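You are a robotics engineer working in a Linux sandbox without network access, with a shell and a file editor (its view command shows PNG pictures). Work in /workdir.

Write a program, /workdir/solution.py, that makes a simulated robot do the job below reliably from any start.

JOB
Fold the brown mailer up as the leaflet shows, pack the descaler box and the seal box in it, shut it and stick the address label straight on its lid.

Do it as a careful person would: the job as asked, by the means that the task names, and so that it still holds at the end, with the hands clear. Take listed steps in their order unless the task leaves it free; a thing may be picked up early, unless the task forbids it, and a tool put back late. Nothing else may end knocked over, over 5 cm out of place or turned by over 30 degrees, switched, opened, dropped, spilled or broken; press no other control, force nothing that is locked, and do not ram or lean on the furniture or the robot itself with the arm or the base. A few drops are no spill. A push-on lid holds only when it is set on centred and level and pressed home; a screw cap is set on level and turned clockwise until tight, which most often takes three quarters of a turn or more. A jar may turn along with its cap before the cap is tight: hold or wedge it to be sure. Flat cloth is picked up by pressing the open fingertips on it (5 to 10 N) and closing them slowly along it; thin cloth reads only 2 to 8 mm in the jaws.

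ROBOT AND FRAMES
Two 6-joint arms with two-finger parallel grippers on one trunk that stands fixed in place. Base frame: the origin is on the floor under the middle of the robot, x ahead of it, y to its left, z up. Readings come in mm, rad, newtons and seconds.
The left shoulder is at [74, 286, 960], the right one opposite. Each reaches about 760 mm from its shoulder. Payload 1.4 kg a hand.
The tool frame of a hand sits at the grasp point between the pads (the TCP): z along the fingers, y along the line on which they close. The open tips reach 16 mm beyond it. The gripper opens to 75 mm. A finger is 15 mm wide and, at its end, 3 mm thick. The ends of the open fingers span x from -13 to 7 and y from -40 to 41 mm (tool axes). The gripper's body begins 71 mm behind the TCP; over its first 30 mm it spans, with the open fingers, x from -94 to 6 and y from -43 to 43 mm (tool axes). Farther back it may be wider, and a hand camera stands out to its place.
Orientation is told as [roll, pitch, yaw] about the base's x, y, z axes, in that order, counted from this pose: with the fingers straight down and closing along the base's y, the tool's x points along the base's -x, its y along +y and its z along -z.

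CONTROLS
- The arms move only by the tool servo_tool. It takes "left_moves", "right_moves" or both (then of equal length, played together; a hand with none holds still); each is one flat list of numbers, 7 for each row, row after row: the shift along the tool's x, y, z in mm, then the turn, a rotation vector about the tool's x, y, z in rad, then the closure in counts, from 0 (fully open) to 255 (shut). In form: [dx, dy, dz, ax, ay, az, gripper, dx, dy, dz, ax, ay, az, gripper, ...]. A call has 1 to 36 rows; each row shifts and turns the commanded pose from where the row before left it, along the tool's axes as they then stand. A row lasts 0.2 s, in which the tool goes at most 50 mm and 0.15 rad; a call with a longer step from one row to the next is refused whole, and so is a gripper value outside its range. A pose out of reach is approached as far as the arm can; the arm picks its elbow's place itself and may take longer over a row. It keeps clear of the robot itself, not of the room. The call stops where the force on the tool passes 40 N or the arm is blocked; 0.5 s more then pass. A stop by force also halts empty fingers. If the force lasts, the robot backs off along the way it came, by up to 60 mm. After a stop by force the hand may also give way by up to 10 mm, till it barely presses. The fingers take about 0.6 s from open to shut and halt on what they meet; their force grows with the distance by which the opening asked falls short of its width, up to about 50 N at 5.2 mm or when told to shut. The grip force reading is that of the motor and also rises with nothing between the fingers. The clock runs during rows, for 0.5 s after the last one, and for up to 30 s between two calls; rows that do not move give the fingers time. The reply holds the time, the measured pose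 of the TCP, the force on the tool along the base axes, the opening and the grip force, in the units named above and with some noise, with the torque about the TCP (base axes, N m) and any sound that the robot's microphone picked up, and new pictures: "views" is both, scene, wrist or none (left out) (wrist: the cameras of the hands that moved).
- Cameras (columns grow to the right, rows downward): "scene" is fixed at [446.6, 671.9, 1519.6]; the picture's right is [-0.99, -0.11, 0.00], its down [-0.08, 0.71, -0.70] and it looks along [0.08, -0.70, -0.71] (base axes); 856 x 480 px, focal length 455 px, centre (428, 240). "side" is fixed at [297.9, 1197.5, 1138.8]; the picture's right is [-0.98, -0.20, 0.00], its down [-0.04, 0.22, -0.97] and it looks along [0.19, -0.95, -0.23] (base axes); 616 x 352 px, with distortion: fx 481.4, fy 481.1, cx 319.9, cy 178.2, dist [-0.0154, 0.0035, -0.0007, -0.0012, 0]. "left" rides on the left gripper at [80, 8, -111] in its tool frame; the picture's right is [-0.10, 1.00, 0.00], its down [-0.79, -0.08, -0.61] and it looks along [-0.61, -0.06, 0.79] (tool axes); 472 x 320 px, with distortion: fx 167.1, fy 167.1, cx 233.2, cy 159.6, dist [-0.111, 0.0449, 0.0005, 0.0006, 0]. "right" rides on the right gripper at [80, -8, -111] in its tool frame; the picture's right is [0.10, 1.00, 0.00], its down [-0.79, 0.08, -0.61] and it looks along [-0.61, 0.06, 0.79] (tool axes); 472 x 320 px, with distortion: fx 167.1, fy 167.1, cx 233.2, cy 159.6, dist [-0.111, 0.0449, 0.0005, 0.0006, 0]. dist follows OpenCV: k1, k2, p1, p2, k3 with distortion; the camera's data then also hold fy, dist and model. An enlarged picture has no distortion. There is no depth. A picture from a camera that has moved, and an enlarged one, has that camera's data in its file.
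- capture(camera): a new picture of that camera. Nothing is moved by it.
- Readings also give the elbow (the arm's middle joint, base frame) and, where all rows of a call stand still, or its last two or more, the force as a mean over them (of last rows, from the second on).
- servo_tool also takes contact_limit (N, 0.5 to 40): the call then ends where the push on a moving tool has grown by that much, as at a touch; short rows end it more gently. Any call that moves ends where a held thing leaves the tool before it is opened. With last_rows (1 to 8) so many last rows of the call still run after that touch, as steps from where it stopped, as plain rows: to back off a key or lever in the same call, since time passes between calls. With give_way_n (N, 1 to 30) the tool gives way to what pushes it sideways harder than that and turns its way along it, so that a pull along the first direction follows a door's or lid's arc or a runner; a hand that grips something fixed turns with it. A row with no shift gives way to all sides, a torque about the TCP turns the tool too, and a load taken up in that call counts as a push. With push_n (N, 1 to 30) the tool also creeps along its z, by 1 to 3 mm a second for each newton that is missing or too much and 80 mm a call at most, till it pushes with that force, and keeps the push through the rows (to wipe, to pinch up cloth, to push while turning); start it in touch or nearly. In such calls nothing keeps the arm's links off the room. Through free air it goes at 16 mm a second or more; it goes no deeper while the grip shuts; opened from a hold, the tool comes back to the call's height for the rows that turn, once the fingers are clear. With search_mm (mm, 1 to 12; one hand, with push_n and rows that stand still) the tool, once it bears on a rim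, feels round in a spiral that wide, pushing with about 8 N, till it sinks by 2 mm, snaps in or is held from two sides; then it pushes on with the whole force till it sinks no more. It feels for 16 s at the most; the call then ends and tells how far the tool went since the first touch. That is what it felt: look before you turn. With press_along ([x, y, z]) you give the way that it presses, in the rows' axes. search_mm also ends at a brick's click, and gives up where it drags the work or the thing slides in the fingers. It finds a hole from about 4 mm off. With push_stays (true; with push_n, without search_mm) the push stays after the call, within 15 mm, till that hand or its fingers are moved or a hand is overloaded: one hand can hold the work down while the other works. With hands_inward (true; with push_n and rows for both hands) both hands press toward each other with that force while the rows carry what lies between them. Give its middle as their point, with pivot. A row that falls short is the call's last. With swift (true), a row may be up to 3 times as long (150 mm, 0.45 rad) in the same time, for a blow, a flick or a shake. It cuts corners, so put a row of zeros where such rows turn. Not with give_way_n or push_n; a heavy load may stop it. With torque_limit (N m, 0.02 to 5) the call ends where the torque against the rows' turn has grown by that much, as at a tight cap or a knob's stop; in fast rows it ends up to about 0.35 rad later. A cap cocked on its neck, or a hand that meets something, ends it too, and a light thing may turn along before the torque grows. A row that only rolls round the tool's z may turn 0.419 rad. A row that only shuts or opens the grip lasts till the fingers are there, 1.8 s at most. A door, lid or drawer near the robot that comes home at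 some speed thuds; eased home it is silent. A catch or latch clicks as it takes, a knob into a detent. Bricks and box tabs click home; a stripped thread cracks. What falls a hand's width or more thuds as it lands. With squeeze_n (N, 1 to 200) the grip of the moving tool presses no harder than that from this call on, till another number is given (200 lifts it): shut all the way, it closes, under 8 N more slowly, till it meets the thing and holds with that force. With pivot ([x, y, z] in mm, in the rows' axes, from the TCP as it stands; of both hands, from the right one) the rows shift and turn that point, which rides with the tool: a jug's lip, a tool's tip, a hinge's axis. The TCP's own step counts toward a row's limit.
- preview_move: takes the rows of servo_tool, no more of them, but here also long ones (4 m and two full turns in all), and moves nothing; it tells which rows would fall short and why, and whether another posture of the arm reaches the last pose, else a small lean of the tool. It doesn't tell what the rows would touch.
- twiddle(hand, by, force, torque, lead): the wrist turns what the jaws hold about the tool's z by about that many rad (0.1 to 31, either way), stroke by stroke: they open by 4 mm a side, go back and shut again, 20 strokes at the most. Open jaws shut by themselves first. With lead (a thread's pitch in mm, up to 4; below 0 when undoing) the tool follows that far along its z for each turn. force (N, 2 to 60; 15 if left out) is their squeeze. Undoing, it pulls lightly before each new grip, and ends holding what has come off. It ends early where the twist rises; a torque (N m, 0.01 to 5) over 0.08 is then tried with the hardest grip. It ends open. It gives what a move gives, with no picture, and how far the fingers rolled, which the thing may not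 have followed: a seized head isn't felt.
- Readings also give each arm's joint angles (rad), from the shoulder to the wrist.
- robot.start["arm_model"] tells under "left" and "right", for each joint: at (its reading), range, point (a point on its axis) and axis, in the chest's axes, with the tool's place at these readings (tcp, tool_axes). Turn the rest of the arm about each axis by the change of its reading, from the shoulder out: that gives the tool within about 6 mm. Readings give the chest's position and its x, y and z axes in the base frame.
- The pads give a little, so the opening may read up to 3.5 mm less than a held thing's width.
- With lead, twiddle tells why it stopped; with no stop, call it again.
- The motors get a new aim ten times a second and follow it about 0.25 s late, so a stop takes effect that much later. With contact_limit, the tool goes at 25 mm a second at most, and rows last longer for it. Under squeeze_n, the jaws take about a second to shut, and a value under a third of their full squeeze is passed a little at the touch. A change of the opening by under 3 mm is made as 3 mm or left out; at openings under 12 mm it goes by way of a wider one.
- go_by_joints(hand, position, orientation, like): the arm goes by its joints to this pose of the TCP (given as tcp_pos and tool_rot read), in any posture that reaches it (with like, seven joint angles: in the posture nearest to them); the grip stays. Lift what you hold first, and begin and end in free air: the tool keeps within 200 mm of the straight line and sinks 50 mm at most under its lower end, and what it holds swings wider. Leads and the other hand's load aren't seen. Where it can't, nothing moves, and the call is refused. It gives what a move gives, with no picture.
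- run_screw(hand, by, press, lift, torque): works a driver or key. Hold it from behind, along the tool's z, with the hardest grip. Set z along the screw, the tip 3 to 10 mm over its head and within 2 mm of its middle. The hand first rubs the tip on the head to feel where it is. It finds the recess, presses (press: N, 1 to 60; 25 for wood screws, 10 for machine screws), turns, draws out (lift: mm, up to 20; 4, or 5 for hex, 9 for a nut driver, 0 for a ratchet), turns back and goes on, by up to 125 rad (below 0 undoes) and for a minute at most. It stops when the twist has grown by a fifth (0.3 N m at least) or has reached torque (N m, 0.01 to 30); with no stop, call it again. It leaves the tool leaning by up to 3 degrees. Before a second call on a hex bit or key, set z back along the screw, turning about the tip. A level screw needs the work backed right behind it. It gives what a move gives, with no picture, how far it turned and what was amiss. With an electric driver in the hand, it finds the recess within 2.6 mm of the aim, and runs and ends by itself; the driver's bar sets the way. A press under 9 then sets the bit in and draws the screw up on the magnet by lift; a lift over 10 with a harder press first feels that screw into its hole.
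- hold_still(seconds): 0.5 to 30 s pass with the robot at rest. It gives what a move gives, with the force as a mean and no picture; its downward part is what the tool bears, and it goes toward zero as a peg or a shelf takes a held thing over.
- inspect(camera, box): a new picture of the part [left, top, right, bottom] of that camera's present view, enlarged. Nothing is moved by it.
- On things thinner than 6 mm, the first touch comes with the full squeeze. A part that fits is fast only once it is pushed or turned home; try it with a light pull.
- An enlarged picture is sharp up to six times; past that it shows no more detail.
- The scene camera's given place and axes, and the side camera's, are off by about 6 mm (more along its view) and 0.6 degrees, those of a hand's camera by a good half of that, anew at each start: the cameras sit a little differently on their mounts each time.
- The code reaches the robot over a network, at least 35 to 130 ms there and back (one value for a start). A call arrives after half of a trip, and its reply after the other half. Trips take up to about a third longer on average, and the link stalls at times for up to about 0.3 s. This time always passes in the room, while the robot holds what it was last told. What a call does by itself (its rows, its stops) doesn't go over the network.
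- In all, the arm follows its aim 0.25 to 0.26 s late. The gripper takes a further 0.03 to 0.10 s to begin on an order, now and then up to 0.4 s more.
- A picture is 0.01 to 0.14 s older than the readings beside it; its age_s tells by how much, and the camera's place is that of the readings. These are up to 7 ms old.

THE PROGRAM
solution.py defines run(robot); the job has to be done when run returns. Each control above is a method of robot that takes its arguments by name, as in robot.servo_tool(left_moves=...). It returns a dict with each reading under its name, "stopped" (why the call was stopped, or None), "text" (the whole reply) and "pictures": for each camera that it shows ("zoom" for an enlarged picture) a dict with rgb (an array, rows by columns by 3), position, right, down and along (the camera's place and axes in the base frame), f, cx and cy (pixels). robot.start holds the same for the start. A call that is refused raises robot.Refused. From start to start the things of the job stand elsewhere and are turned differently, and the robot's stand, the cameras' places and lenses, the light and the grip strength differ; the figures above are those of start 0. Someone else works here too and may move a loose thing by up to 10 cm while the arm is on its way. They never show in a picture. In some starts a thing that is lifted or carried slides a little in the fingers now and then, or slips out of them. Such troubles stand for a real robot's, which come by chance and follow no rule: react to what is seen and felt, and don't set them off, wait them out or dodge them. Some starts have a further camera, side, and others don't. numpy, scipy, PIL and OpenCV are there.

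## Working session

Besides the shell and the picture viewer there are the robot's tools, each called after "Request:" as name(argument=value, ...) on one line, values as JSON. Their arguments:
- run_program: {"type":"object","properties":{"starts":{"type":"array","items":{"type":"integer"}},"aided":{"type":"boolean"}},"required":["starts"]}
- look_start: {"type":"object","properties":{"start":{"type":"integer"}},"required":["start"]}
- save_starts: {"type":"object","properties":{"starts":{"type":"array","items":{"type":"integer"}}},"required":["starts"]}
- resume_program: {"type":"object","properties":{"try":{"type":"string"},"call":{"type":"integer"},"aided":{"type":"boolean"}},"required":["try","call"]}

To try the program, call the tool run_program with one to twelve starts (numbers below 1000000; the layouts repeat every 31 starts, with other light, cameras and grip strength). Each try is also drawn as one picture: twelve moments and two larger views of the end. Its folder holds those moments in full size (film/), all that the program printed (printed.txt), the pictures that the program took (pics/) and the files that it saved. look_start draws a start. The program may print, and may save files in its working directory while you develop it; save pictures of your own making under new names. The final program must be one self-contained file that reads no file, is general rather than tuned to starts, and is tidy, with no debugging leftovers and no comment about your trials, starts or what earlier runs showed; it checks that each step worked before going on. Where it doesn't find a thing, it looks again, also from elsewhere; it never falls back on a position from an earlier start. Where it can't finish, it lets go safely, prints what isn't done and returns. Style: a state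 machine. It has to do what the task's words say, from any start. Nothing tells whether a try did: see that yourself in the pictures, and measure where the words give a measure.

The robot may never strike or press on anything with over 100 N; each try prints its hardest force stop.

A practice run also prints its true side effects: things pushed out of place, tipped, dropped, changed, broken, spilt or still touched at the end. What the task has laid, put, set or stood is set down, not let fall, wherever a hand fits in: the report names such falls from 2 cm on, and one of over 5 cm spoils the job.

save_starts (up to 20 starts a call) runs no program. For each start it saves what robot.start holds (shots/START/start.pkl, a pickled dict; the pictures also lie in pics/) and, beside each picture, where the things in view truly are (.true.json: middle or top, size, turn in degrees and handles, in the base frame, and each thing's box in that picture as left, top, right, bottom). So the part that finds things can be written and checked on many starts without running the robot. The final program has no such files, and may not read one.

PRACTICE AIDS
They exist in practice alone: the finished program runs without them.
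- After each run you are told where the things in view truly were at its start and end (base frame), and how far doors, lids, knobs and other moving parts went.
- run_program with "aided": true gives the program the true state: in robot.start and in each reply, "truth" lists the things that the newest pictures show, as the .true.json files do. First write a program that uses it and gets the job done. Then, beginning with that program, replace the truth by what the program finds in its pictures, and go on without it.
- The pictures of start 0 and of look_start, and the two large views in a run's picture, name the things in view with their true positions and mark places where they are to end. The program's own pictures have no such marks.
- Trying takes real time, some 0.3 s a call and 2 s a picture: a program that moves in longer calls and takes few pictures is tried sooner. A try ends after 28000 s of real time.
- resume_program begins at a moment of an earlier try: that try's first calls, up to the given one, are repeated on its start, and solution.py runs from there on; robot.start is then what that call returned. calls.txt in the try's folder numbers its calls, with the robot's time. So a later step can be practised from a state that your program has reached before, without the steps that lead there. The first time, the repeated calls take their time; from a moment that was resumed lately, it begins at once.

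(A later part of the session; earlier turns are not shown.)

```bash
cd /workdir && ls && wc -l src/*.py && cat /tmp/driver.py && cat mock.py
```

```text
ed.py
fit.py
layouts.json
lg.py
mock.py
mont.py
old
pics
plot.py
rect.py
runs
scan.py
shots
solution.py
src
start0
state_a.pkl
state_b.pkl
t_vis.py
tips.py
truepose.json
   354 src/arms.py
   253 src/cameras.py
    96 src/dev.py
   593 src/folding.py
    81 src/geometry.py
   262 src/job.py
    71 src/mailer.py
   360 src/packing.py
   241 src/seeing.py
   300 src/skills.py
  2611 total
import sys; sys.path.insert(0,'/workdir/src')
from dev import *
@quietly
def run(d):
    d.touching=tuple(PANELS);d.most=3;d.until=None
    d.work(d.fetching)
"""dry run: python3 mock.py START ; ideal arms, drawn pictures; reports clearances"""
import sys,glob,json,pickle,runpy,os; sys.path.insert(0,'/workdir/src')
import dev
from dev import *
class Mock:
    dry=True
    class Refused(Exception): pass
    def __init__(s,n):
        s.start=pickle.load(open(f'/workdir/shots/{n}/start.pkl','rb'));s.r=dict(s.start);s.k=0
        s.c={h:[*arm_points(h,Arm(h,s.r).joints)[:2],0] for h in SIGN};s.job=None
    def set(s,arms):
        s.c={h:[*arm_points(h,a.aim)[:2],255*(1-a.goal.gap/75)] for h,a in arms.items()}
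    def out(s):
        for h,c in s.c.items():
            p,R=c[:2]
            if s.job and h in s.loaded: p,R,_=arm_points(h,s.loaded[h])
            s.r[h+'_tcp_pos']=list(p);s.r[h+'_tool_rot']=list(Rotation.from_matrix(R*[-1,1,-1]).as_euler('xyz'));s.r[h+'_finger_gap']=75*(1-c[2]/255)
        return dict(s.r,stopped=None,text='')
    loaded={}
    def __getattr__(s,n): return lambda **k:s.out()
def play(self,steps,options):
    """ideal motion, with checks"""
    w={};job=JOB[0];job.spy.n+=1;self.heard+='click, click'
    for goals in (dict(zip(steps,row)) for row in zip(*steps.values())):
        for h,g in goals.items():
            a=self[h];a.goal=g;a.trim=np.zeros(6);a.aim=a.aim_for(g);a.joints=a.joints_for(g);a.gap=max(g.gap,49 if len(a.load) and a.holding else 2.3)
            for q in(a.aim,a.joints):
                if joint_room(q)<.1: w[h+' reach']=min(w.get(h+' reach',(9,)),(round(joint_room(q),2),str(np.degrees(q).round())))
            if min(a.aim[4],np.pi-a.aim[4])<.2: w[h+' singular']=1
        def low(k,v,lim):
            if v<lim: w[k]=min(w.get(k,99),round(v))
        sp={h:arm_spheres(h,self[h].aim,self[h].gap) for h in SIGN};low('arms(aim)',gap_between(*sp.values()),5)
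        for h in steps: low(h+' trunk',gap_to_trunk(sp[h]),0)
        sp={h:arm_spheres(h,self[h].joints,self[h].gap) for h in SIGN};low('arms',gap_between(*sp.values()),20)
        for h in steps:
            g=goals[h];P=hand_points(g.gap)@g.axes.T+g.position;low(h+' table',min(P[:,2].min(),(sp[h][:29,2]-sp[h][:29,3]).min())-TABLE,-.5)
            if getattr(job,'reached','') not in('surveying*','packing_descaler','packing_seals','peeling_label','sticking_label') and sp[h][:,1].min()<110 and not any(x.name=='find' for x in traceback.extract_stack()):
                ne=np.vstack([sp[h],job.mailer.spheres()]) if job.mailer and getattr(job,'reached','') not in('fetching','calibrating') else sp[h];ne=ne[(ne[:,1]<110)&(ne[:,2]<900)]
                if len(ne): low(h+' feeder',min(b.gaps(ne).min() for b in FEEDERS),12)
            if job.mailer:
                for name,(T,sh) in job.mailer.poses().items():
                    if name in getattr(job,'touching',()) or not any(abs(job.mailer.angles[k])>5 for k in chain(name)): continue
                    L=(sp[h][:,:3]-sh)@T;poly=np.float32(PANELS[name][3]);near=abs(L[:,2]-1.5)<sp[h][:,3]+1
                    for l,r in zip(L[near],sp[h][near,3]):
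                        if r>11: low(h+' '+name,np.hypot(max(0,-cv2.pointPolygonTest(poly,(l[0],l[1]),True)),l[2]-1.5)-r-1.5,0)
    if w:
        f=[x for x in traceback.extract_stack() if x.filename.endswith(('job.py','solution.py','skills.py','folding.py','packing.py'))][-1];key=(f.name,f.lineno,tuple(w))
        if key not in SAID or os.environ.get('ALL'): print('MOCK',getattr(job,'reached','')[:14],f.name,f.lineno,str(w).replace('np.float64',''),file=sys.stderr)
        SAID.add(key)
SAID=set()
def layout(n):
    t=json.load(open(f'/workdir/shots/{n}/pics/000_scene.true.json'));t={x['name']:x for x in (t['things'] if isinstance(t,dict) else t)}
    x=t['address label'];yaw=x['yaw'];yaw+=180*(about(Z,yaw)[:,1]@(vec(*x['centre'])-vec(*t['seal box']['centre']))<0)
    p=Frame(*x['centre'][:2],yaw,827)
    return LABEL.at(p),[Block("feeder",(120,118,75),place=p.within(0,38)),Block("board",(160,340,12),place=p.within(0,-68,-75))],[b.at(Frame(*t[b.name]['centre'][:2],t[b.name]['yaw'],752+b.size[2])) for b in(DESCALER,SEALS)]
FEEDERS=[b for n in range(31) for b in layout(n)[1]+layout(n)[2] if max(l[:,1].max() for l in b.lines(2))>-60]
def chain(n): return [] if n is None else [n]+chain(PANELS[n][0])
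def hand_points(gap):
    P=[(x,s*(gap/2+y),z) for s in(-1,1) for x,z,t in((7,16,3),(-7,16,3),(-22,-3,8),(-44,-23,15),(-64,-36,20),(-101,-47,25),(7,-50,25),(7,-70,27),(-94,-70,27)) for y in(0,t)]
    return np.array(P+[(x,y,z) for x in(-94,6) for y in(-43,43) for z in(-71,-101)]+[(x,y,z) for x in(70,105) for y in(-22,22) for z in(-100,-136)],float)
JOB=[]
if __name__=='__main__':
    Hands.play=play;Hands.settle=lambda *a,**k:None;Arm.correct=lambda *a,**k:None;Hands.wait=lambda *a,**k:None
    init=Dev.__init__
    def init2(s,r): init(s,r);JOB.append(s)
    Dev.__init__=init2;n=int(sys.argv[1]) if len(sys.argv)>1 else 0
    def fb(s):
        s.park('left','right');x,y,a=json.load(open('/workdir/truepose.json'))[n];s.mailer=s.mailer or Mailer(Frame(x,y,np.degrees(a)))
    def find(s,thing,stand=None):
        label,_,cs=layout(n);x=s.seen.get(thing.name) or {b.name:b for b in[label]+cs}[thing.name]
        s.lookout('right',x.place.origin,250);s.seen[thing.name]=x
        return x,None
    def find_label(s):
        find(s,LABEL);s.fixtures=layout(n)[1]
    Dev.find=find;Dev.find_label=find_label;Eyes.hand_view=Eyes.scene_view=lambda *a:None
    Dev.label_is_on_feeder=lambda s:False
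    def lol(s): p=s.label_spot(s.label_plan[2]);s.lookout('left',p.origin,230);return p
    Dev.label_on_lid=lol
    import packing;packing.fit_thing=lambda views,thing,*a:(thing,1,{})
    close=Dev.close_on
    Dev.close_on=lambda s,side,goal,least=1.2,squeeze=40:close(s,side,goal,-9,squeeze)
    Dev.find_blank=fb
    def cal(s):
        for h in SIGN:
            G=s.calibration_goals(h,11)
            for g in G: s.swing(h,g)
            s.park(h)
        s.calibrated=True
    Dev.calibrate=cal;Dev.crush=lambda *a,**k:None
    os.makedirs('/tmp/mock',exist_ok=True);os.chdir('/tmp/mock')
    if not os.environ.get('V'): sys.stdout=open('out.txt','w')
    try: runpy.run_path('/workdir/solution.py')['run'](Mock(n))
    finally:
        sys.stdout.flush();print('mock done',[l for l in open('out.txt') if 'TROUBLE' in l],file=sys.stderr)
```

```bash
cd /workdir && cat src/packing.py
```

```text
from folding import *

# ---------------------------------------------------------------- the cartons and the label
# The label's own axes: y from the end that juts out of its feeder to the other end.

DESCALER = Block("descaler box", (90, 50, 20), Camera.blue)
SEALS = Block("seal box", (75, 46, 18), Camera.yellow)
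LABEL = Block("address label", (60, 90, 0), Camera.white)
BOARD_TOP, FEEDER_TOP = TABLE + 12, TABLE + 87
TABLE_IS_SURE = 340.0  # nearer to the robot than this, the table may end
FEEDER_OUTLINE = ((56, -19), (56, 93), (-56, 93), (-56, -19))
SEARCH_SPOTS = ((480, -220), (580, -330), (600, -130), (350, -330), (350, -130), (430, 40))
PACKING_PLACES = {DESCALER.name: -31, SEALS.name: 33}
PACKING_LEAN, PACKING_SQUEEZE, NUDGE, LEAST_ROOM = 38, 12, 28.0, -7.0
TIP_CORNER = vec(7, 0, 16)
SHUT_FINGERS = np.array([(x, y * (3 + back / 4), 16 - back) for back in range(0, 30, 2) for x in (7, -7 - 0.8 * back) for y in (-1, 1)])


class Packing(Folding):
    def __init__(self, robot):
        super().__init__(robot)
        self.seen, self.taken_at, self.packed, self.in_hand, self.label_plan = {}, {}, set(), None, None

    def over_floor(self, point):
        return (abs(self.mailer.place.local(point)[:2]) < (HALF_WIDTH, HALF_DEPTH)).all()

    def top_of(self, thing, point):
        """How high the label lies, or the top of a carton that stands at a point: in the mailer, on the board or on the table."""
        if thing.name == LABEL.name:
            return FEEDER_TOP
        on_board = self.fixtures[1].gaps(np.array([[*point[:2], TABLE, 0]]))[0] < 5
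        return thing.size[2] + (TABLE + CARD if self.over_floor(point) else BOARD_TOP if on_board else TABLE)

    def measure(self, thing, stand):
        """Measures a thing near where it is thought to be, if need be from a second side; gives it and the camera, or None."""
        camera = None
        for _ in range(2):
            view = self.lookout("right", thing.place.origin, 250, camera and camera.position)
            camera, (x, y, height) = view.camera, thing.place.origin
            score, found = thing.search(view, vec(x, y) + vec(-1, 1)[:, None] * 110, height, stand)
            ray = found.place.origin - camera.position
            x, y, height = camera.position + ray * (self.top_of(thing, found.place.origin) - camera.position[2]) / ray[2]
            found, share, _ = fit_thing([view], thing.at(Frame(x, y, found.place.yaw, height)), {}, 10)
            self.note(f"   close {score:.2f} {share:.2f}", found, view)
            if score > 0.55 and score + share > 1.2:
                return found, camera

    def find(self, thing, stand=None):
        """Looks for a carton or the label where it was last seen, and then from one place after another."""
        found = thing.name in self.seen and self.measure(self.seen[thing.name], stand)
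        for spot in SEARCH_SPOTS:
            if found:
                break
            height = FEEDER_TOP if stand else BOARD_TOP + thing.size[2]
            score, guess = thing.search(self.lookout("right", vec(*spot, height), 370), spot + vec(-1, 1)[:, None] * (280, 230), height, stand)
            self.note(f"{thing.name} from {spot}: {score:.2f} {guess.place.origin.round()} {guess.place.yaw:.0f}")
            found = score > 0.45 and self.measure(guess, stand)
        if not found:
            raise Trouble(f"the {thing.name} was not found")
        self.seen[thing.name] = found[0]
        return found

    def find_label(self):
        """Finds the label, tells its ends apart by the barcode, and notes where the feeder and the board under it stand."""
        label, camera = self.find(LABEL, FEEDER_OUTLINE)
        barcode = np.mgrid[-18:19:2, -33:-18:2, :1].reshape(3, -1).T
        place = min((label.place, label.place.moved(0, 0, 180)), key=lambda place: sample(camera.image.min(2), camera.project(place(barcode))).mean())
        self.seen[LABEL.name] = label.at(place)
        self.fixtures = [Block("feeder", (120, 118, 75), place=place.within(0, 38)),
                         Block("board", (160, 340, 12), place=place.within(0, -68, BOARD_TOP - FEEDER_TOP))]

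    def as_block(self):
        return Block("mailer", (200, 126, WALL + CARD), place=self.mailer.place.within(0, 0, WALL + CARD))

    def grasping(self, carton, way, gap, rise=0.0):
        """The goal with the fingers astride a carton; the way tells toward which end they lean and how far,
        how far they roll, and how far short of its middle they take it."""
        end, lean, roll, short = way
        place = carton.place.within(0, 0, -carton.size[2], end)
        return Goal(place(2 - short, 0, 2 + rise), place.axes @ about(X, roll) @ leaning(lean, 0, -X), gap, TIP_CORNER)

    def best_grasp(self, carton, blocks):
        """The room that the best way of taking a carton leaves, and that way."""
        def merit(way):
            room = min(self.room("right", [self.grasping(carton, way, carton.size[1] + 20, rise)], blocks, slack=slack)
                       for rise, slack in ((0, 4), (25, 7), (55, 12), (110, 17)))
            return min(room, 12) - abs(way[1] - PACKING_LEAN) / 4 - abs(way[2]) / 5 - way[3] / 5, way

        return max(merit((end, lean, roll, short)) for end in (0, 180) for roll in (0, -6, 6, -11, 11)
                   for lean, short in ((32, 0), (38, 0), (44, 0), (27, 18), (32, 15), (38, 12)))

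    def nudging(self, carton, spot, way, blocks):
        """The goals by which the shut fingertips push a carton a little by a spot of its side, or None where they have no room."""
        spot, way, best = carton.place(spot + (5 - carton.size[2]) * Z), carton.place.axes @ way, (0, None)
        for lean in (0, 15, 30, 42, 52):
            for axes in (about(Z, bearing) @ leaning(lean, 0, vec(*polar(facing), 0))
                         for bearing in range(0, 360 if lean else 90, 20) for facing in (0, 90, 180, 270)):
                fingers = SHUT_FINGERS @ axes.T
                lowest = fingers[:, 2].min()
                lead = (fingers[fingers[:, 2] < lowest + carton.size[2] - 5] @ way).max()
                start = Goal(spot - (lead + 9) * way - lowest * Z, axes, at=np.zeros(3))
                end = start.shifted((9 + NUDGE) * way)
                path = [start.shifted(60 * unit(Z - axes[:, 2])), start.shifted(26 * Z), start, end, end.shifted(26 * Z - 8 * way)]
                best = max(best, (min(10, self.room("right", path[::-1], blocks)), path), key=lambda pair: pair[0])
                if best[0] == 10:
                    return path
        return best[1]

    def nudges(self, carton, blocks):
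        """The pushes that leave a carton clear of other things, away from the table's edge and on the same level:
        where it then lies, the spot that is pushed, and which way."""
        for way, aside in ((way, aside) for way in (X, -X, Y, -Y) for aside in (0, -0.65, 0.65)):
            spot = (aside * np.cross(Z, way) - way) * carton.size / 2
            lever = np.cross(Z, spot)
            spin = NUDGE * (lever @ way) / (carton.size[:2] @ carton.size[:2] / 4 + lever @ lever)
            there = carton.at(carton.place.within(*(NUDGE * way - spin * lever), np.degrees(spin)))
            rims = np.c_[np.vstack(there.lines(6)[4:8]) + 4 * Z, np.zeros(24)]
            if (min(block.gaps(rims).min() for block in blocks) > 2 and there.place.origin[0] > min(TABLE_IS_SURE, carton.place.origin[0] - 10)
                    and all(self.top_of(carton, there.place(22 * axis)) == there.place.origin[2] for axis in (X, -X, Y, -Y))):
                yield there, spot, way

    def plan_nudge(self, carton, blocks, room):
        """The first of the fewest pushes that bring a carton to where it can be taken with room to spare, or at least with more."""
        places, best = [(carton, None)], (max(room + 3, LEAST_ROOM), None)
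        for _ in range(5):
            choices = sorted(((self.best_grasp(there, blocks)[0], here, first, there, spot, way)
                              for here, first in places for there, spot, way in self.nudges(here, blocks)), key=lambda choice: -choice[0])
            places = []
            for room, here, first, there, spot, way in choices:
                new = all(np.linalg.norm(there.place(40 * X) - other.place(40 * X)) > 8 for other, _ in places)
                path = len(places) < 6 and new and self.nudging(here, spot, way, blocks)
                if path:
                    places.append((there, first or path))
                    best = max(best, (room, first or path), key=lambda pair: pair[0])
                if best[0] > 2:
                    return best[1]
        return best[1]

    def nudge(self, path):
        hands, (above, over, start, end, clear) = self.hands, path
        self.swing("right", above)
        hands.move(right=over)
        hands.settle("right", within=2)
        hands.move(speed=60, right=start)
        hands.settle("right", within=2, tries=2)
        hands.move(speed=40, right=end.but(force=unit(end.point - start.point)))
        hands.settle("right", within=3, tries=2)
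        self.show("nudged", "right")
        hands.move(speed=80, right=[clear, clear.shifted(above.point - over.point)])

    def pick(self, carton, way):
        """Takes a carton and lifts it, unless a last look shows that it has been moved."""
        hands, gap = self.hands, carton.size[1] + 20
        self.swing("right", self.grasping(carton, way, gap, 110))
        hands.move(right=self.grasping(carton, way, gap, 45))
        hands.settle("right", within=2)
        view = self.eyes.hand_view("right")
        seen, share, _ = fit_thing([view], carton, {}, 4)
        self.note(f"   before {share:.2f}", seen, view)
        if share < 0.4 or np.linalg.norm(seen.place.origin - carton.place.origin) > 12:
            return hands.move(right=self.grasping(carton, way, gap, 110))
        goal = self.grasping(seen, way, gap)
        hands.move(speed=100, right=goal.shifted(22 * Z))
        hands.settle("right", within=1.5)
        hands.move(speed=60, right=goal)
        hands.settle("right", within=1.5, tries=2)
        self.show("astride", "right")
        self.close_on("right", goal, carton.size[1] - 6, PACKING_SQUEEZE)
        self.show("closed", "right")
        grip = Goal(*hands["right"].pose(), 0, np.zeros(3))
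        ends = seen.place(np.outer((-1, 0, 1), X) * (seen.size[0] / 2 - 18) - 4 * Z)
        hands["right"].load = np.c_[(ends - grip.position) @ grip.axes, np.full(3, 24)]
        self.taken_at["right"], self.in_hand = goal, (carton, way)
        hands.move(speed=100, right=goal.shifted(110 * Z, gap=0))

    def put(self):
        """Sets the carton that is in hand down on the mailer's floor, near the back wall."""
        hands, (carton, (_, lean, _, short)) = self.hands, self.in_hand

        def setting_down():
            there = carton.at(self.mailer.place.within(PACKING_PLACES[carton.name], 4, CARD + carton.size[2], 90))
            return there, self.grasping(there, (0, lean, 0, short), 0), self.mailer.place.axes[:, 1]

        there, goal, back = setting_down()
        self.swing("right", goal.shifted(110 * Z - 60 * back))
        self.look({"lid": 5})
        there, goal, back = setting_down()
        hands.move(speed=100, right=[goal.shifted(85 * Z - 25 * back), goal.shifted(74 * Z - 4 * back)])
        hands.settle("right", within=1.5)
        self.show("over", "right")
        hands.move(speed=60, right=goal.shifted(28 * Z))
        hands.settle("right", within=1.5, tries=2)
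        hands.move(speed=40, dwell=1, right=goal.but(force=-3 * Z))
        self.show("down", "right")
        if hands["right"].point(TIP_CORNER)[2] - goal.point[2] > 10:
            raise Trouble(f"the {carton.name} did not come down on the mailer's floor")
        hands["right"].unload()
        self.seen[carton.name], goal = there, goal.but(gap=carton.size[1] + 7)
        hands.move(dwell=2, right=goal)
        hands.move(speed=100, right=[goal.shifted(30 * Z), goal.shifted(75 * Z - 25 * back), goal.shifted(110 * Z - 70 * back)])

    def fetch(self, carton):
        """Notes a carton as packed if it is seen in the mailer; else takes it, or pushes it to where it can be taken.
        Tells whether any of that could be done."""
        carton, _ = self.find(carton)
        if self.over_floor(carton.place.origin):
            self.packed.add(carton.name)
            return True
        blocks = self.fixtures + [self.as_block()] + [other for other in self.seen.values() if other is not carton]
        room, way = self.best_grasp(carton, blocks)
        self.note(f"grasp {room:.0f} {way}")
        path = room < 0 and self.plan_nudge(carton, blocks, room)
        if path:
            self.nudge(path)
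        elif room > LEAST_ROOM:
            self.pick(carton, way)
        return bool(path) or room > LEAST_ROOM

    def put_back(self):
        """What a hand still carries is set down where it was taken."""
        for side, goal in self.taken_at.items():
            if self.hands[side].loaded:
                self.swing(side, goal.shifted(110 * Z, gap=0))
                self.hands.move(speed=60, dwell=1, **{side: goal.but(gap=0)})
                self.hands[side].unload()
                self.let_go(side, goal.gap)
                self.park(side)

    def holding_label(self, place, way, gap=0.0, along=-28.0, rise=0.0):
        """The goal with the label's free end between the pads. The way tells how far that end is bent up and twisted,
        how far askew the fingers point, and where their flat side faces."""
        bend, twist, askew, flat = way
        forward, aside = polar(askew)
        axes = about(Y, np.sign(askew) * twist) @ about(X, -bend) @ tool_axes(vec(aside, forward, 0), flat * vec(-forward, aside, 0))
        return Goal(place(-8 * aside, along, rise), place.axes @ axes, gap, TIP + 7 * np.sign(flat * askew) * X)

    def peeling(self, place, way):
        """The goals by which the open fingers come to the label, and those by which they then peel it off."""
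        grip = self.holding_label(place, way, 30 + way[1] / 2)
        back = -30 * grip.axes[:, 2]
        return ([grip.shifted(1.3 * back + 80 * Z), grip.shifted(1.3 * back), grip],
                [self.holding_label(place, way, 0, along, rise) for along, rise in ((-26, 12), (-20, 28), (-8, 50), (2, 80), (2, 110))])

    def laying(self, place, way):
        """The goals by which the label's far end is laid on the lid, and those by which the fingers then leave it."""
        rise = 0.45 * way[0] + 0.2 * way[1]
        goals = [self.holding_label(place, way, 0, along, rise + more) for along, more in ((-8, 75), (-8, 38), (-15, 12), (-19, 0))]
        opened = goals[-1].shifted(4 * Z, gap=12 + way[1] / 4)
        away = -45 * opened.axes[:, 2]
        return goals, [opened, opened.shifted(away), opened.shifted(away + 50 * Z)]

    def label_spot(self, turn):
        return self.mailer.place.within(12, 1, WALL + CARD / 2, turn)

    def plan_label(self, label):
        """Which hand takes the label in which way, and in which way and turn it lays it."""
        box, plans = [self.as_block()], []
        for side in SIGN:
            for askew, flat in ((askew, flat) for askew in range(-90, 91, 10) for flat in (-1, 1) if flat * askew >= -30):
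                twists = (0, 12, 24, 36) if abs(askew) > 30 else (0,)
                taken = max((min(12, self.room(side, sum(self.peeling(label.place, way), []), self.fixtures)) - abs(way[0] - 20) / 8 - way[1] / 6, way)
                            for way in ((bend, twist, askew, flat) for bend in (5, 20, 35, 50) for twist in twists))
                if taken[0] > -20:
                    laid = max((min(12, self.room(side, sum(self.laying(self.label_spot(turn), way), []), box + self.fixtures)) - abs(way[0] - 30) / 8 - way[1] / 6, way, turn)
                               for way in ((bend, twist, askew, flat) for bend in (22, 30, 40, 50) for twist in twists) for turn in (0, 180))
                    plans.append((min(taken[0], laid[0]) + (taken[0] + laid[0]) / 10 - abs(askew) / 60, side, taken[1], *laid[1:]))
        if not plans or max(plans)[0] < -12:
            raise Trouble("no hand can both take the label and lay it on the lid")
        self.note(f"plan {max(plans)}")
        return max(plans)[1:]

    def label_is_on_feeder(self):
        """Whether the scene camera still shows white in the label's place on the dark feeder."""
        place = self.seen[LABEL.name].place
        view = self.eyes.scene_view(place.origin, 90)
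        pixels = view.camera.project(place(np.mgrid[-20:21:4, -5:36:4, :1].reshape(3, -1).T))
        pixels = pixels[view.camera.shows(pixels) & (sample(view.hidden, pixels) == 0)]
        white = np.percentile(self.eyes.scene.image.min(2), 99.5)
        self.note(f"feeder {len(pixels)} {sample(view.camera.image.min(2), pixels).sum() / max(1, len(pixels)):.0f} of {white:.0f}")
        return len(pixels) > 20 and sample(view.camera.image.min(2), pixels).mean() > 0.65 * white

    def peel(self):
        """Pinches the label's free end, lifts it off its feeder and brings it over the lid."""
        hands, label = self.hands, self.seen[LABEL.name]
        side, way, *laid = self.plan_label(label)
        self.label_plan = side, *laid
        coming, leaving = self.peeling(label.place, way)
        self.swing(side, coming[0])
        hands.move(speed=100, **{side: coming[1]})
        hands.settle(side, within=1.5)
        hands.move(speed=50, **{side: coming[2]})
        hands.settle(side, within=1.2)
        self.show("astride", side)
        self.snap(centre=label.place.origin, half=70)
        self.close_on(side, coming[2], -np.inf, 30)
        self.snap(centre=label.place.origin, half=70)
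        hands.move(speed=50, **{side: leaving})
        self.snap(centre=label.place.origin + 100 * Z, half=70)
        straight = self.holding_label(label.place, (0, 0, *way[2:]))
        hands[side].load = np.c_[(label.place(np.outer((-15, 5, 20), Y)) - straight.position) @ straight.axes, np.full(3, 32)]
        self.taken_at[side] = coming[2]
        self.swing(side, self.laying(self.label_spot(laid[1]), laid[0])[0][0])

    def stick(self):
        """The label's far end is laid on the lid and pinned by the other hand; the fingers then slide off its glue."""
        side, way, turn = self.label_plan
        self.look({"lid": 3})
        hands, other, spot = self.hands, OTHER[side], self.label_spot(turn)
        coming, leaving = self.laying(spot, way)
        self.swing(side, coming[0])
        hands.move(speed=80, **{side: coming[1]})
        hands.settle(side, within=1.5)
        self.snap(centre=spot.origin, half=80)
        hands.track(side, coming[2:], speed=30)
        self.show("laid", side)
        self.snap(centre=spot.origin, half=80)
        hands[side].unload()
        things = np.vstack([hands[side].spheres(hands[side].joints_for(goal), goal.gap) for goal in leaving[:2]])

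        def merit(lean, axes):
            goal = touching(spot(0, 33, 0), axes, -Z)
            return min(25, self.room(other, [goal, goal.shifted(90 * unit(Z - axes[:, 2]))], self.fixtures, things)) - lean / 10, axes

        _, axes = max((merit(lean, about(Z, bearing) @ leaning(lean, 0, vec(*polar(facing), 0)))
                       for lean in (0, 15, 30, 45) for bearing in range(0, 360, 30) for facing in (0, 90, 180, 270)), key=lambda pair: pair[0])
        self.pin(other, spot(0, 33, 0), axes, force=6)
        self.show("pinned", side, other)
        self.snap(centre=spot.origin, half=80)
        hands.move(dwell=3, **{side: leaving[0]})
        hands.move(speed=30, **{side: leaving[1]})
        self.snap(centre=spot.origin, half=80)
        self.lift_off(other)
        self.park(other)
        hands.move(**{side: leaving[2]})
        self.park(side)

    def label_on_lid(self):
        """Where the label lies on the lid, or None."""
        spot, camera = self.label_spot(self.label_plan[2]), None
        for _ in range(2):
            view = self.lookout("left", spot.origin, 230, camera and camera.position)
            score, label = LABEL.search(view, spot.origin[:2] + vec(-1, 1)[:, None] * 60, spot.origin[2])
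            (label, share, _), camera = fit_thing([view], label, {}, 6), view.camera
            self.note(f"   on lid {score:.2f} {share:.2f} askew {wrap(label.place.yaw - spot.yaw, 180):.1f}", label, view)
            if score > 0.5 and share > 0.4:
                return Frame(*label.place.origin[:2], spot.yaw + wrap(label.place.yaw - spot.yaw, 180), spot.origin[2])

    def dab(self, place):
        """Presses the label on with both fingertips, from its pinned end to the other and from its middle outward."""
        hands, axes = self.hands, place.axes @ leaning(0, 0, Y * np.sign(-place.axes[0, 1]))
        self.swing("left", Goal(place(0, 38, 70), axes, 8))
        for gap in (8, 30, 50):
            dabs = [Goal(place(0, along, 0), axes, gap) for along in np.linspace(38, -38, 7)]
            hands.move(left=dabs[0].shifted(14 * Z))
            hands.settle("left", within=1.5)
            for goal in dabs:
                pressed, clear = goal.but(force=-8 * Z), goal.shifted(12 * Z)
                hands.move(speed=60, left=[clear, goal.shifted(3 * Z), pressed, pressed, pressed, goal, clear, clear])
            self.show(f"dabbed {gap}", "left")
        self.lift_off("left", 70 * Z)
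```

```bash
cd /workdir && cat src/job.py src/dev.py
```

```text
from packing import *

# ---------------------------------------------------------------- the state machine

MOST_VISITS, MOST_TROUBLES = 16, 4
MOST_ASKEW = 6.0


class Job(Packing):
    """Each state looks at how things stand, does its step if that is still to do, and names the state that follows.
    After trouble the hands let go, the mailer is looked over, and the same state is entered anew."""

    def work(self, state):
        troubled, visits, troubles = False, Counter(), Counter()
        while state and visits[state] < MOST_VISITS and troubles[state] < MOST_TROUBLES:
            visits[state] += 1
            try:
                if troubled:
                    self.recover()
                self.mark(state.__name__)
                state, troubled = state(), False
            except (Trouble, ValueError, self.hands.robot.Refused) as trouble:
                print(f"Trouble in {state.__name__.replace('_', ' ')}: {trouble}")
                self.note_trouble()
                troubles[state] += 1
                troubled = True
        if state:
            print(f"Not done: {state.__name__.replace('_', ' ')}, and the steps after it")
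        self.leave()

    def recover(self):
        self.clear_hands()
        if not self.at_work:
            self.find_blank()
        if self.calibrated:
            self.look(drift=30, least=0)
            self.lookout("left", self.mailer.place(0, 0, 30), 340)
            self.look(dict.fromkeys(self.at_work, 40), 20, least=0)
            self.look(dict.fromkeys(self.at_work, 12), least=0.25)
            self.park("left")

    def leave(self):
        for step in (self.clear_hands, self.put_back):
            try:
                step()
            except (Trouble, self.hands.robot.Refused) as trouble:
                print(f"Not done: taking the hands clear ({trouble})")

    def fetching(self):
        self.find_blank()
        if self.lies_at(TURNING_SPOT, 30):
            return self.calibrating
        self.slide_blank(TURNING_SPOT)
        return self.fetching

    def calibrating(self):
        if not self.lies_at(TURNING_SPOT, 45):
            return self.fetching
        self.calibrate()
        return self.placing

    def placing(self):
        self.at_work, yaw = (), self.mailer.place.yaw
        if abs(yaw - WALL_SPOT.yaw) < 9:
            if self.lies_at(WALL_SPOT, 35):
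                return self.raising_back
            self.park("right")
            self.slide_blank(WALL_SPOT)
        elif not self.lies_at(TURNING_SPOT, 60):
            self.park("right")
            self.slide_blank(TURNING_SPOT)
        elif yaw < -60:
            self.turn_blank(-48, vec(-205, 57, 0), -V)
        else:
            s = np.sign(WALL_SPOT.yaw - yaw)
            self.turn_blank(WALL_SPOT.yaw, vec(s * 83, 265, 0), -s * U)
        self.look(drift=20)
        return self.placing

    def raising_back(self):
        self.at_work, angles = ("back", "lid", "flap"), self.mailer.angles
        if angles["back"] > 80:
            return self.raising_front
        if not self.lies_at(WALL_SPOT, 45):
            self.slide_blank(WALL_SPOT)
            self.look(drift=20)
        self.raise_back_wall()
        return self.raising_back

    def raising_front(self):
        self.at_work = "front", "back", "lid"
        if self.mailer.angles["front"] > 62:
            self.park("right")
            return self.folding_right_ears
        if self.mailer.angles["front"] < 33:
            self.wedge_front_wall()
            self.lift_front_wall()
        if self.mailer.angles["front"] < 33:
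            raise Trouble("the front wall was not lifted")
        self.overfold_front_wall()
        return self.raising_front

    def folding_right_ears(self):
        self.at_work = "front", "back", "right back ear", "right front ear"
        self.hold_front(-62, 0.43)
        self.carry(Frame(385, 285, -86))
        self.fold_ears("right")
        return self.raising_right_side

    def raising_right_side(self):
        self.at_work = "right outer", "right rim", "right inner"
        if self.mailer.angles["right outer"] > 32:
            return self.rolling_right_side
        self.hold_front(-62, 0.43)
        self.carry(Frame(400, 335, -86))
        if not self.ears_are_in("right"):
            return self.folding_right_ears
        self.raise_side("right", ROLLING_SPOT)
        return self.raising_right_side

    def rolling_right_side(self):
        self.hold_front(-62, 0.43)
        self.carry(ROLLING_SPOT)
        self.roll_side("right")
        return self.folding_left_ears

    def folding_left_ears(self):
        self.at_work = "lid", "left back ear", "left front ear"
        self.hold_side("right")
        self.carry(LEFT_SIDE_SPOT)
        self.fold_ears("left")
        return self.raising_left_side

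    def raising_left_side(self):
        self.at_work = "left outer", "left rim", "left inner"
        if self.mailer.angles["left outer"] > 32:
            return self.rolling_left_side
        self.hold_side("right")
        self.carry(LEFT_SIDE_SPOT)
        if not self.ears_are_in("left"):
            return self.folding_left_ears
        self.raise_side("left")
        return self.raising_left_side

    def rolling_left_side(self):
        self.hold_side("right")
        self.carry(LEFT_SIDE_SPOT)
        self.roll_side("left")
        return self.placing_for_packing

    def placing_for_packing(self):
        self.at_work = ("lid",)
        self.hold_side("left")
        self.park("right")
        self.carry(Frame(430, 172, -55), 2)
        self.clear_hands()
        self.look({"lid": 8})
        return self.surveying

    def surveying(self):
        self.find_label()
        self.find(SEALS)
        return self.packing

    def packing(self):
        left_out = [carton for carton in (DESCALER, SEALS) if carton.name not in self.packed]
        if not left_out:
            return self.placing_for_wings
        if not self.hands["right"].loaded and not any(self.fetch(carton) for carton in left_out):
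            raise Trouble(f"the {left_out[0].name} lies out of reach")
        if self.hands["right"].loaded:
            self.put()
        return self.packing

    def placing_for_wings(self):
        self.park("right")
        self.look({"lid": 8})
        self.hold_side("left")
        self.carry(Frame(415, 225, -56), 2)
        return self.folding_left_wing

    def folding_left_wing(self):
        self.at_work = "lid", "left wing"
        if self.mailer.angles["left wing"] > 72:
            return self.folding_right_wing
        self.hold_side("right")
        self.carry(self.mailer.place, 10)
        self.fold_wing("left")
        return self.folding_left_wing

    def folding_right_wing(self):
        self.at_work = "lid", "right wing"
        if self.mailer.angles["right wing"] > 72:
            return self.folding_flap
        self.hold_front(-48, 1.15)
        self.park("right")
        self.carry(Frame(402, 165, -88))
        self.fold_wing("right")
        return self.folding_right_wing

    def folding_flap(self):
        self.at_work = "lid", "flap"
        if self.mailer.angles["flap"] > 40:
            return self.placing_for_lid
        self.hold_front(-48, 1.15)
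        self.carry(Frame(380, 156, -90), within=6)
        self.crease_flap("right")
        return self.folding_flap

    def placing_for_lid(self):
        self.park("right")
        self.hold_front(-48, 1.15)
        self.carry(Frame(380, 202, -84), 2)
        self.release()
        self.look({"lid": 10, "flap": 15})
        return self.shutting

    def shutting(self):
        if self.mailer.angles["lid"] > 82:
            return self.peeling_label
        if self.mailer.angles["lid"] < 20:
            self.lean_lid()
        else:
            self.tuck_lid()
        return self.shutting

    def peeling_label(self):
        self.at_work = ("lid",)
        self.find_label()
        self.park("left", "right")
        self.peel()
        return self.sticking_label

    def sticking_label(self):
        side = self.label_plan[0]
        if self.label_is_on_feeder():
            self.hands[side].unload()
            return self.peeling_label
        if self.hands[side].loaded:
            self.stick()
        return self.pressing_label

    def pressing_label(self):
        place = self.label_on_lid()
        if place is None:
            return self.peeling_label
        self.dab(place)
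        return self.checking

    def checking(self):
        place = self.label_on_lid()
        self.park("left", "right")
        self.look({"lid": 15})
        if self.mailer.angles["lid"] < 80:
            print("Not done: the lid has come open again")
        if place is None or abs(wrap(place.yaw - self.mailer.place.yaw, 180)) > MOST_ASKEW:
            print("Not done: the label does not lie straight on the lid")


def run(robot):
    job = Job(robot)
    job.work(job.fetching)
"""experiment helpers: a spying robot, checkpoints for resume, dry runs"""
import pickle,glob,os,sys,traceback,json
from job import *
np.set_printoptions(precision=1,suppress=True,linewidth=200)
SHORT={'front wall':'F','back wall':'B','right front ear':'rfe','left front ear':'lfe','right back ear':'rbe','left back ear':'lbe','right outer wall':'RO','left outer wall':'LO','right wall top':'RT','left wall top':'LT','right inner wall':'RI','left inner wall':'LI','lid':'LID','tuck flap':'TF','right lid wing':'rw','left lid wing':'lw'}
KNOWN={'stopped','text','time_s','pictures','truth','chest position','chest axes'}
class Spy:
    def __init__(s,robot): s.robot=robot;s.start=dict(robot.start);s.start['pictures']={'scene':pickle.load(open('/workdir/shots/0/start.pkl','rb'))['pictures']['scene'],**robot.start.get('pictures',{})};s.n=0;s.truth=robot.start.get('truth');s.Refused=robot.Refused;s.last=robot.start;s.log=[];s.known={}
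    def __getattr__(s,name):
        def call(**k):
            r=getattr(s.robot,name)(**k);s.n+=1
            if r.get('truth'): s.truth=r['truth'];s.known.update(s.things())
            if 'left_tcp_pos' in r:
                s.last=r;extra={k:v for k,v in r.items() if k not in KNOWN and not k.startswith(('left_','right_')) and 'joints allow' not in k and k!='stops so far'}
                if extra: print('   #%d extra'%s.n,extra)
            s.log.append((s.n,name,s.angles(),r.get('time_s')))
            return r
        return call
    def things(s):
        t=s.truth;t=t['things'] if isinstance(t,dict) else t
        return {x['name']:x for x in t or []}
    def angles(s):
        now=s.things();th={**s.known,**now};m=th.get('brown mailer',{})
        return '%s y%d%s '%(','.join(str(int(v)) for v in m.get('centre',[])),m.get('yaw',0),' t%d'%m['tilt'] if m.get('tilt') else '')+' '.join('%s%s%d'%(SHORT.get(n[13:],n[13:]),'=' if n in now else '?',t['now']) for n,t in sorted(th.items()) if 'now' in t and abs(t['now'])>=1)
class Stop(Exception): pass
class Dev(Job):
    dry=False
    def __init__(s,robot):
        s.spy=Spy(robot);Job.__init__(s,s.spy);s.spy.wrenches=[];take=s.hands.take
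        def spying(reply):
            s.spy.wrenches+=[(s.spy.n-1,h,a.aim.copy(),a.joints.copy(),a.wrench) for h,a in s.hands.arms.items() if hasattr(a,'wrench')];return take(reply)
        s.hands.take=spying
    def show(s,tag,*sides):
        o='#%d %s'%(s.spy.n,tag);f=lambda v:','.join('%.0f'%x for x in v)
        for h in sides:
            a=s.hands[h];M=s.mailer.place.axes if s.mailer else np.eye(3);o+=' |%s e%s F%s'%(h[0],f(-a.miss()[:3]@M),f(a.push()@M))+' o%.0f'%np.linalg.norm(arm_points(h,a.aim)[0]-arm_points(h,a.joints)[0])+(' g%.1f'%a.gap if abs(a.gap-a.goal.gap)>1.5 else '')
        print(o,'|',s.spy.angles())
    def tell(s,tag=''):
        m=s.mailer;print('   seen',tag,m.place.origin[:2],'%.1f'%m.place.yaw,' '.join('%s=%.0f'%(''.join(w[0] for w in n.split()) if ' ' in n else n,a) for n,a in m.angles.items() if abs(a)>=1))
    def look(s,*a,**k):
        if not s.dry: Job.look(s,*a,**k)
    def note_look(s,views,mailer,share,sure):
        m=mailer;print('#%d   seen q%.2f'%(s.spy.n,share),m.place.origin[:2],'%.1f'%m.place.yaw,' '.join('%s=%.0f~%.0f'%(''.join(w[0] for w in n.split()) if ' ' in n else n,m.angles[n],v) for n,v in sure.items()),'|',s.spy.angles());s.overlay(views,'v',mailer)
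    def note_trouble(s):
        msg='#%d TROUBLE %s %s'%(s.spy.n,sys.exc_info()[1],[l.strip().split(', line ')[-1] for l in traceback.format_exc().split('\n') if 'File' in l][1:-1]);print(msg);s.troubles_seen=getattr(s,'troubles_seen',[])+['#%d %s: %s'%(s.spy.n,getattr(s,'reached',''),str(sys.exc_info()[1])[:90])]
        s.show('trouble','left','right')
        if s.mailer: s.snap()
        if len(s.troubles_seen)>=getattr(s,'most',99): raise Stop()
    def note(s,text,thing=None,view=None):
        if thing is not None:
            t={**s.spy.known,**s.spy.things()}.get(thing.name);text+=' %s %.1f'%(thing.place.origin,thing.place.yaw)
            if t: text+=' true %s %s'%(t['centre'],t['yaw'])
        print('#%d %s'%(s.spy.n,text))
        if view is not None and not s.dry: s.overlay([view],'t',thing)
    def checkpoint(s,name):
        if s.dry: return
        st={k:v for k,v in vars(s).items() if k not in('spy','hands','eyes')}
        pickle.dump((s.spy.n,st,s.hands.arms,{k:v for k,v in vars(s.eyes).items() if k not in('hands','robot')}),open('cp_%s.pkl'%name,'wb'));print('checkpoint',name,'call',s.spy.n)
    def mark(s,name):
        s.marks=getattr(s,'marks',Counter());s.marks[name]+=1;s.show('MARK '+name+' t%.0f'%s.spy.last.get('time_s',0));s.reached=name;s.checkpoint(name+(str(s.marks[name]) if s.marks[name]>1 else ''))
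        if name==getattr(s,'until',None): raise Stop()
    def restore(s,run,name):
        s.spy.n,st,s.hands.arms,ey=pickle.load(open(glob.glob('/workdir/runs/%s*/cp_%s.pkl'%(run,name))[0],'rb'));st.pop('dry',0);[st.pop(k,0) for k in('touching','most','until','troubles_seen')];vars(s).update(st);vars(s.eyes).update(ey)
        if s.dry: return s.spy.robot.set(s.hands.arms)
        for h,a in s.hands.arms.items():
            a.read(s.spy.start)
            if np.linalg.norm(a.push()+a.wrench[:3])>7: g=a.goal;print('DESYNC',h,a.push(),a.wrench[:3]);a.resync();a.holding or s.hands.move(**{h:g})
    def snap(s,cam='scene',centre=None,half=220):
        if s.dry: return
        if cam in SIGN: return s.eyes.picture(cam)
        c=s.eyes.scene if cam=='scene' else s.cams.get(cam) or Camera(pickle.load(open('/workdir/shots/0/start.pkl','rb'))['pictures']['side'])
        P=s.mailer.place(0,0,50) if centre is None else centre;x,y=c.project(P);h=half/((P-c.position)@c.axes[:,2])*c.focal[0];H,W=c.image.shape[:2]
        s.spy.inspect(camera=cam,box=[int(max(0,x-h*1.3)),int(max(0,y-h)),int(min(W,x+h*1.3)),int(min(H,y+h))])
    def overlay(s,views,name,thing=None):
        for i,v in enumerate(views):
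            im=np.ascontiguousarray(np.uint8(v.camera.image[...,::-1]));k=2 if im.shape[1]<500 else 1;im=cv2.resize(im,None,fx=k,fy=k)
            for p in v.camera.project((thing or s.mailer).edges()[0][::2]): cv2.circle(im,tuple(int(x) for x in np.clip((p+.5)*k,-9,5000)),0,(0,0,255),-1)
            cv2.imwrite('ov_%04d_%s%d.png'%(s.spy.n,name,i),im)
def experiment(f,quiet=False):
    def run(robot):
        d=Dev(robot);d.dry=getattr(robot,'dry',False) is True
        d.cams={k:Camera(v) for k,v in robot.start.get('pictures',{}).items() if k in('scene','side')}
        out=sys.stdout
        if quiet and not d.dry: sys.stdout=open('log.txt','w')
        try: f(d)
        except Stop: pass
        except Trouble as e:
            msg='TROUBLE %s %s'%(e,[l.strip().split(', line ')[-1] for l in traceback.format_exc().split('\n') if 'File' in l][1:-1]);print(msg)
            if sys.stdout is not out: print(msg,file=out)
            d.show('trouble','left','right');d.snap()
        finally:
            sys.stdout.flush();sys.stdout=out
            if quiet: print('reached',getattr(d,'reached',None),*getattr(d,'troubles_seen',[]),sep='\n')
            if not d.dry: pickle.dump(d.spy.log,open('log.pkl','wb'));pickle.dump(d.spy.wrenches,open('wrench.pkl','wb'))
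    return run
def quietly(f): return experiment(f,True)
```

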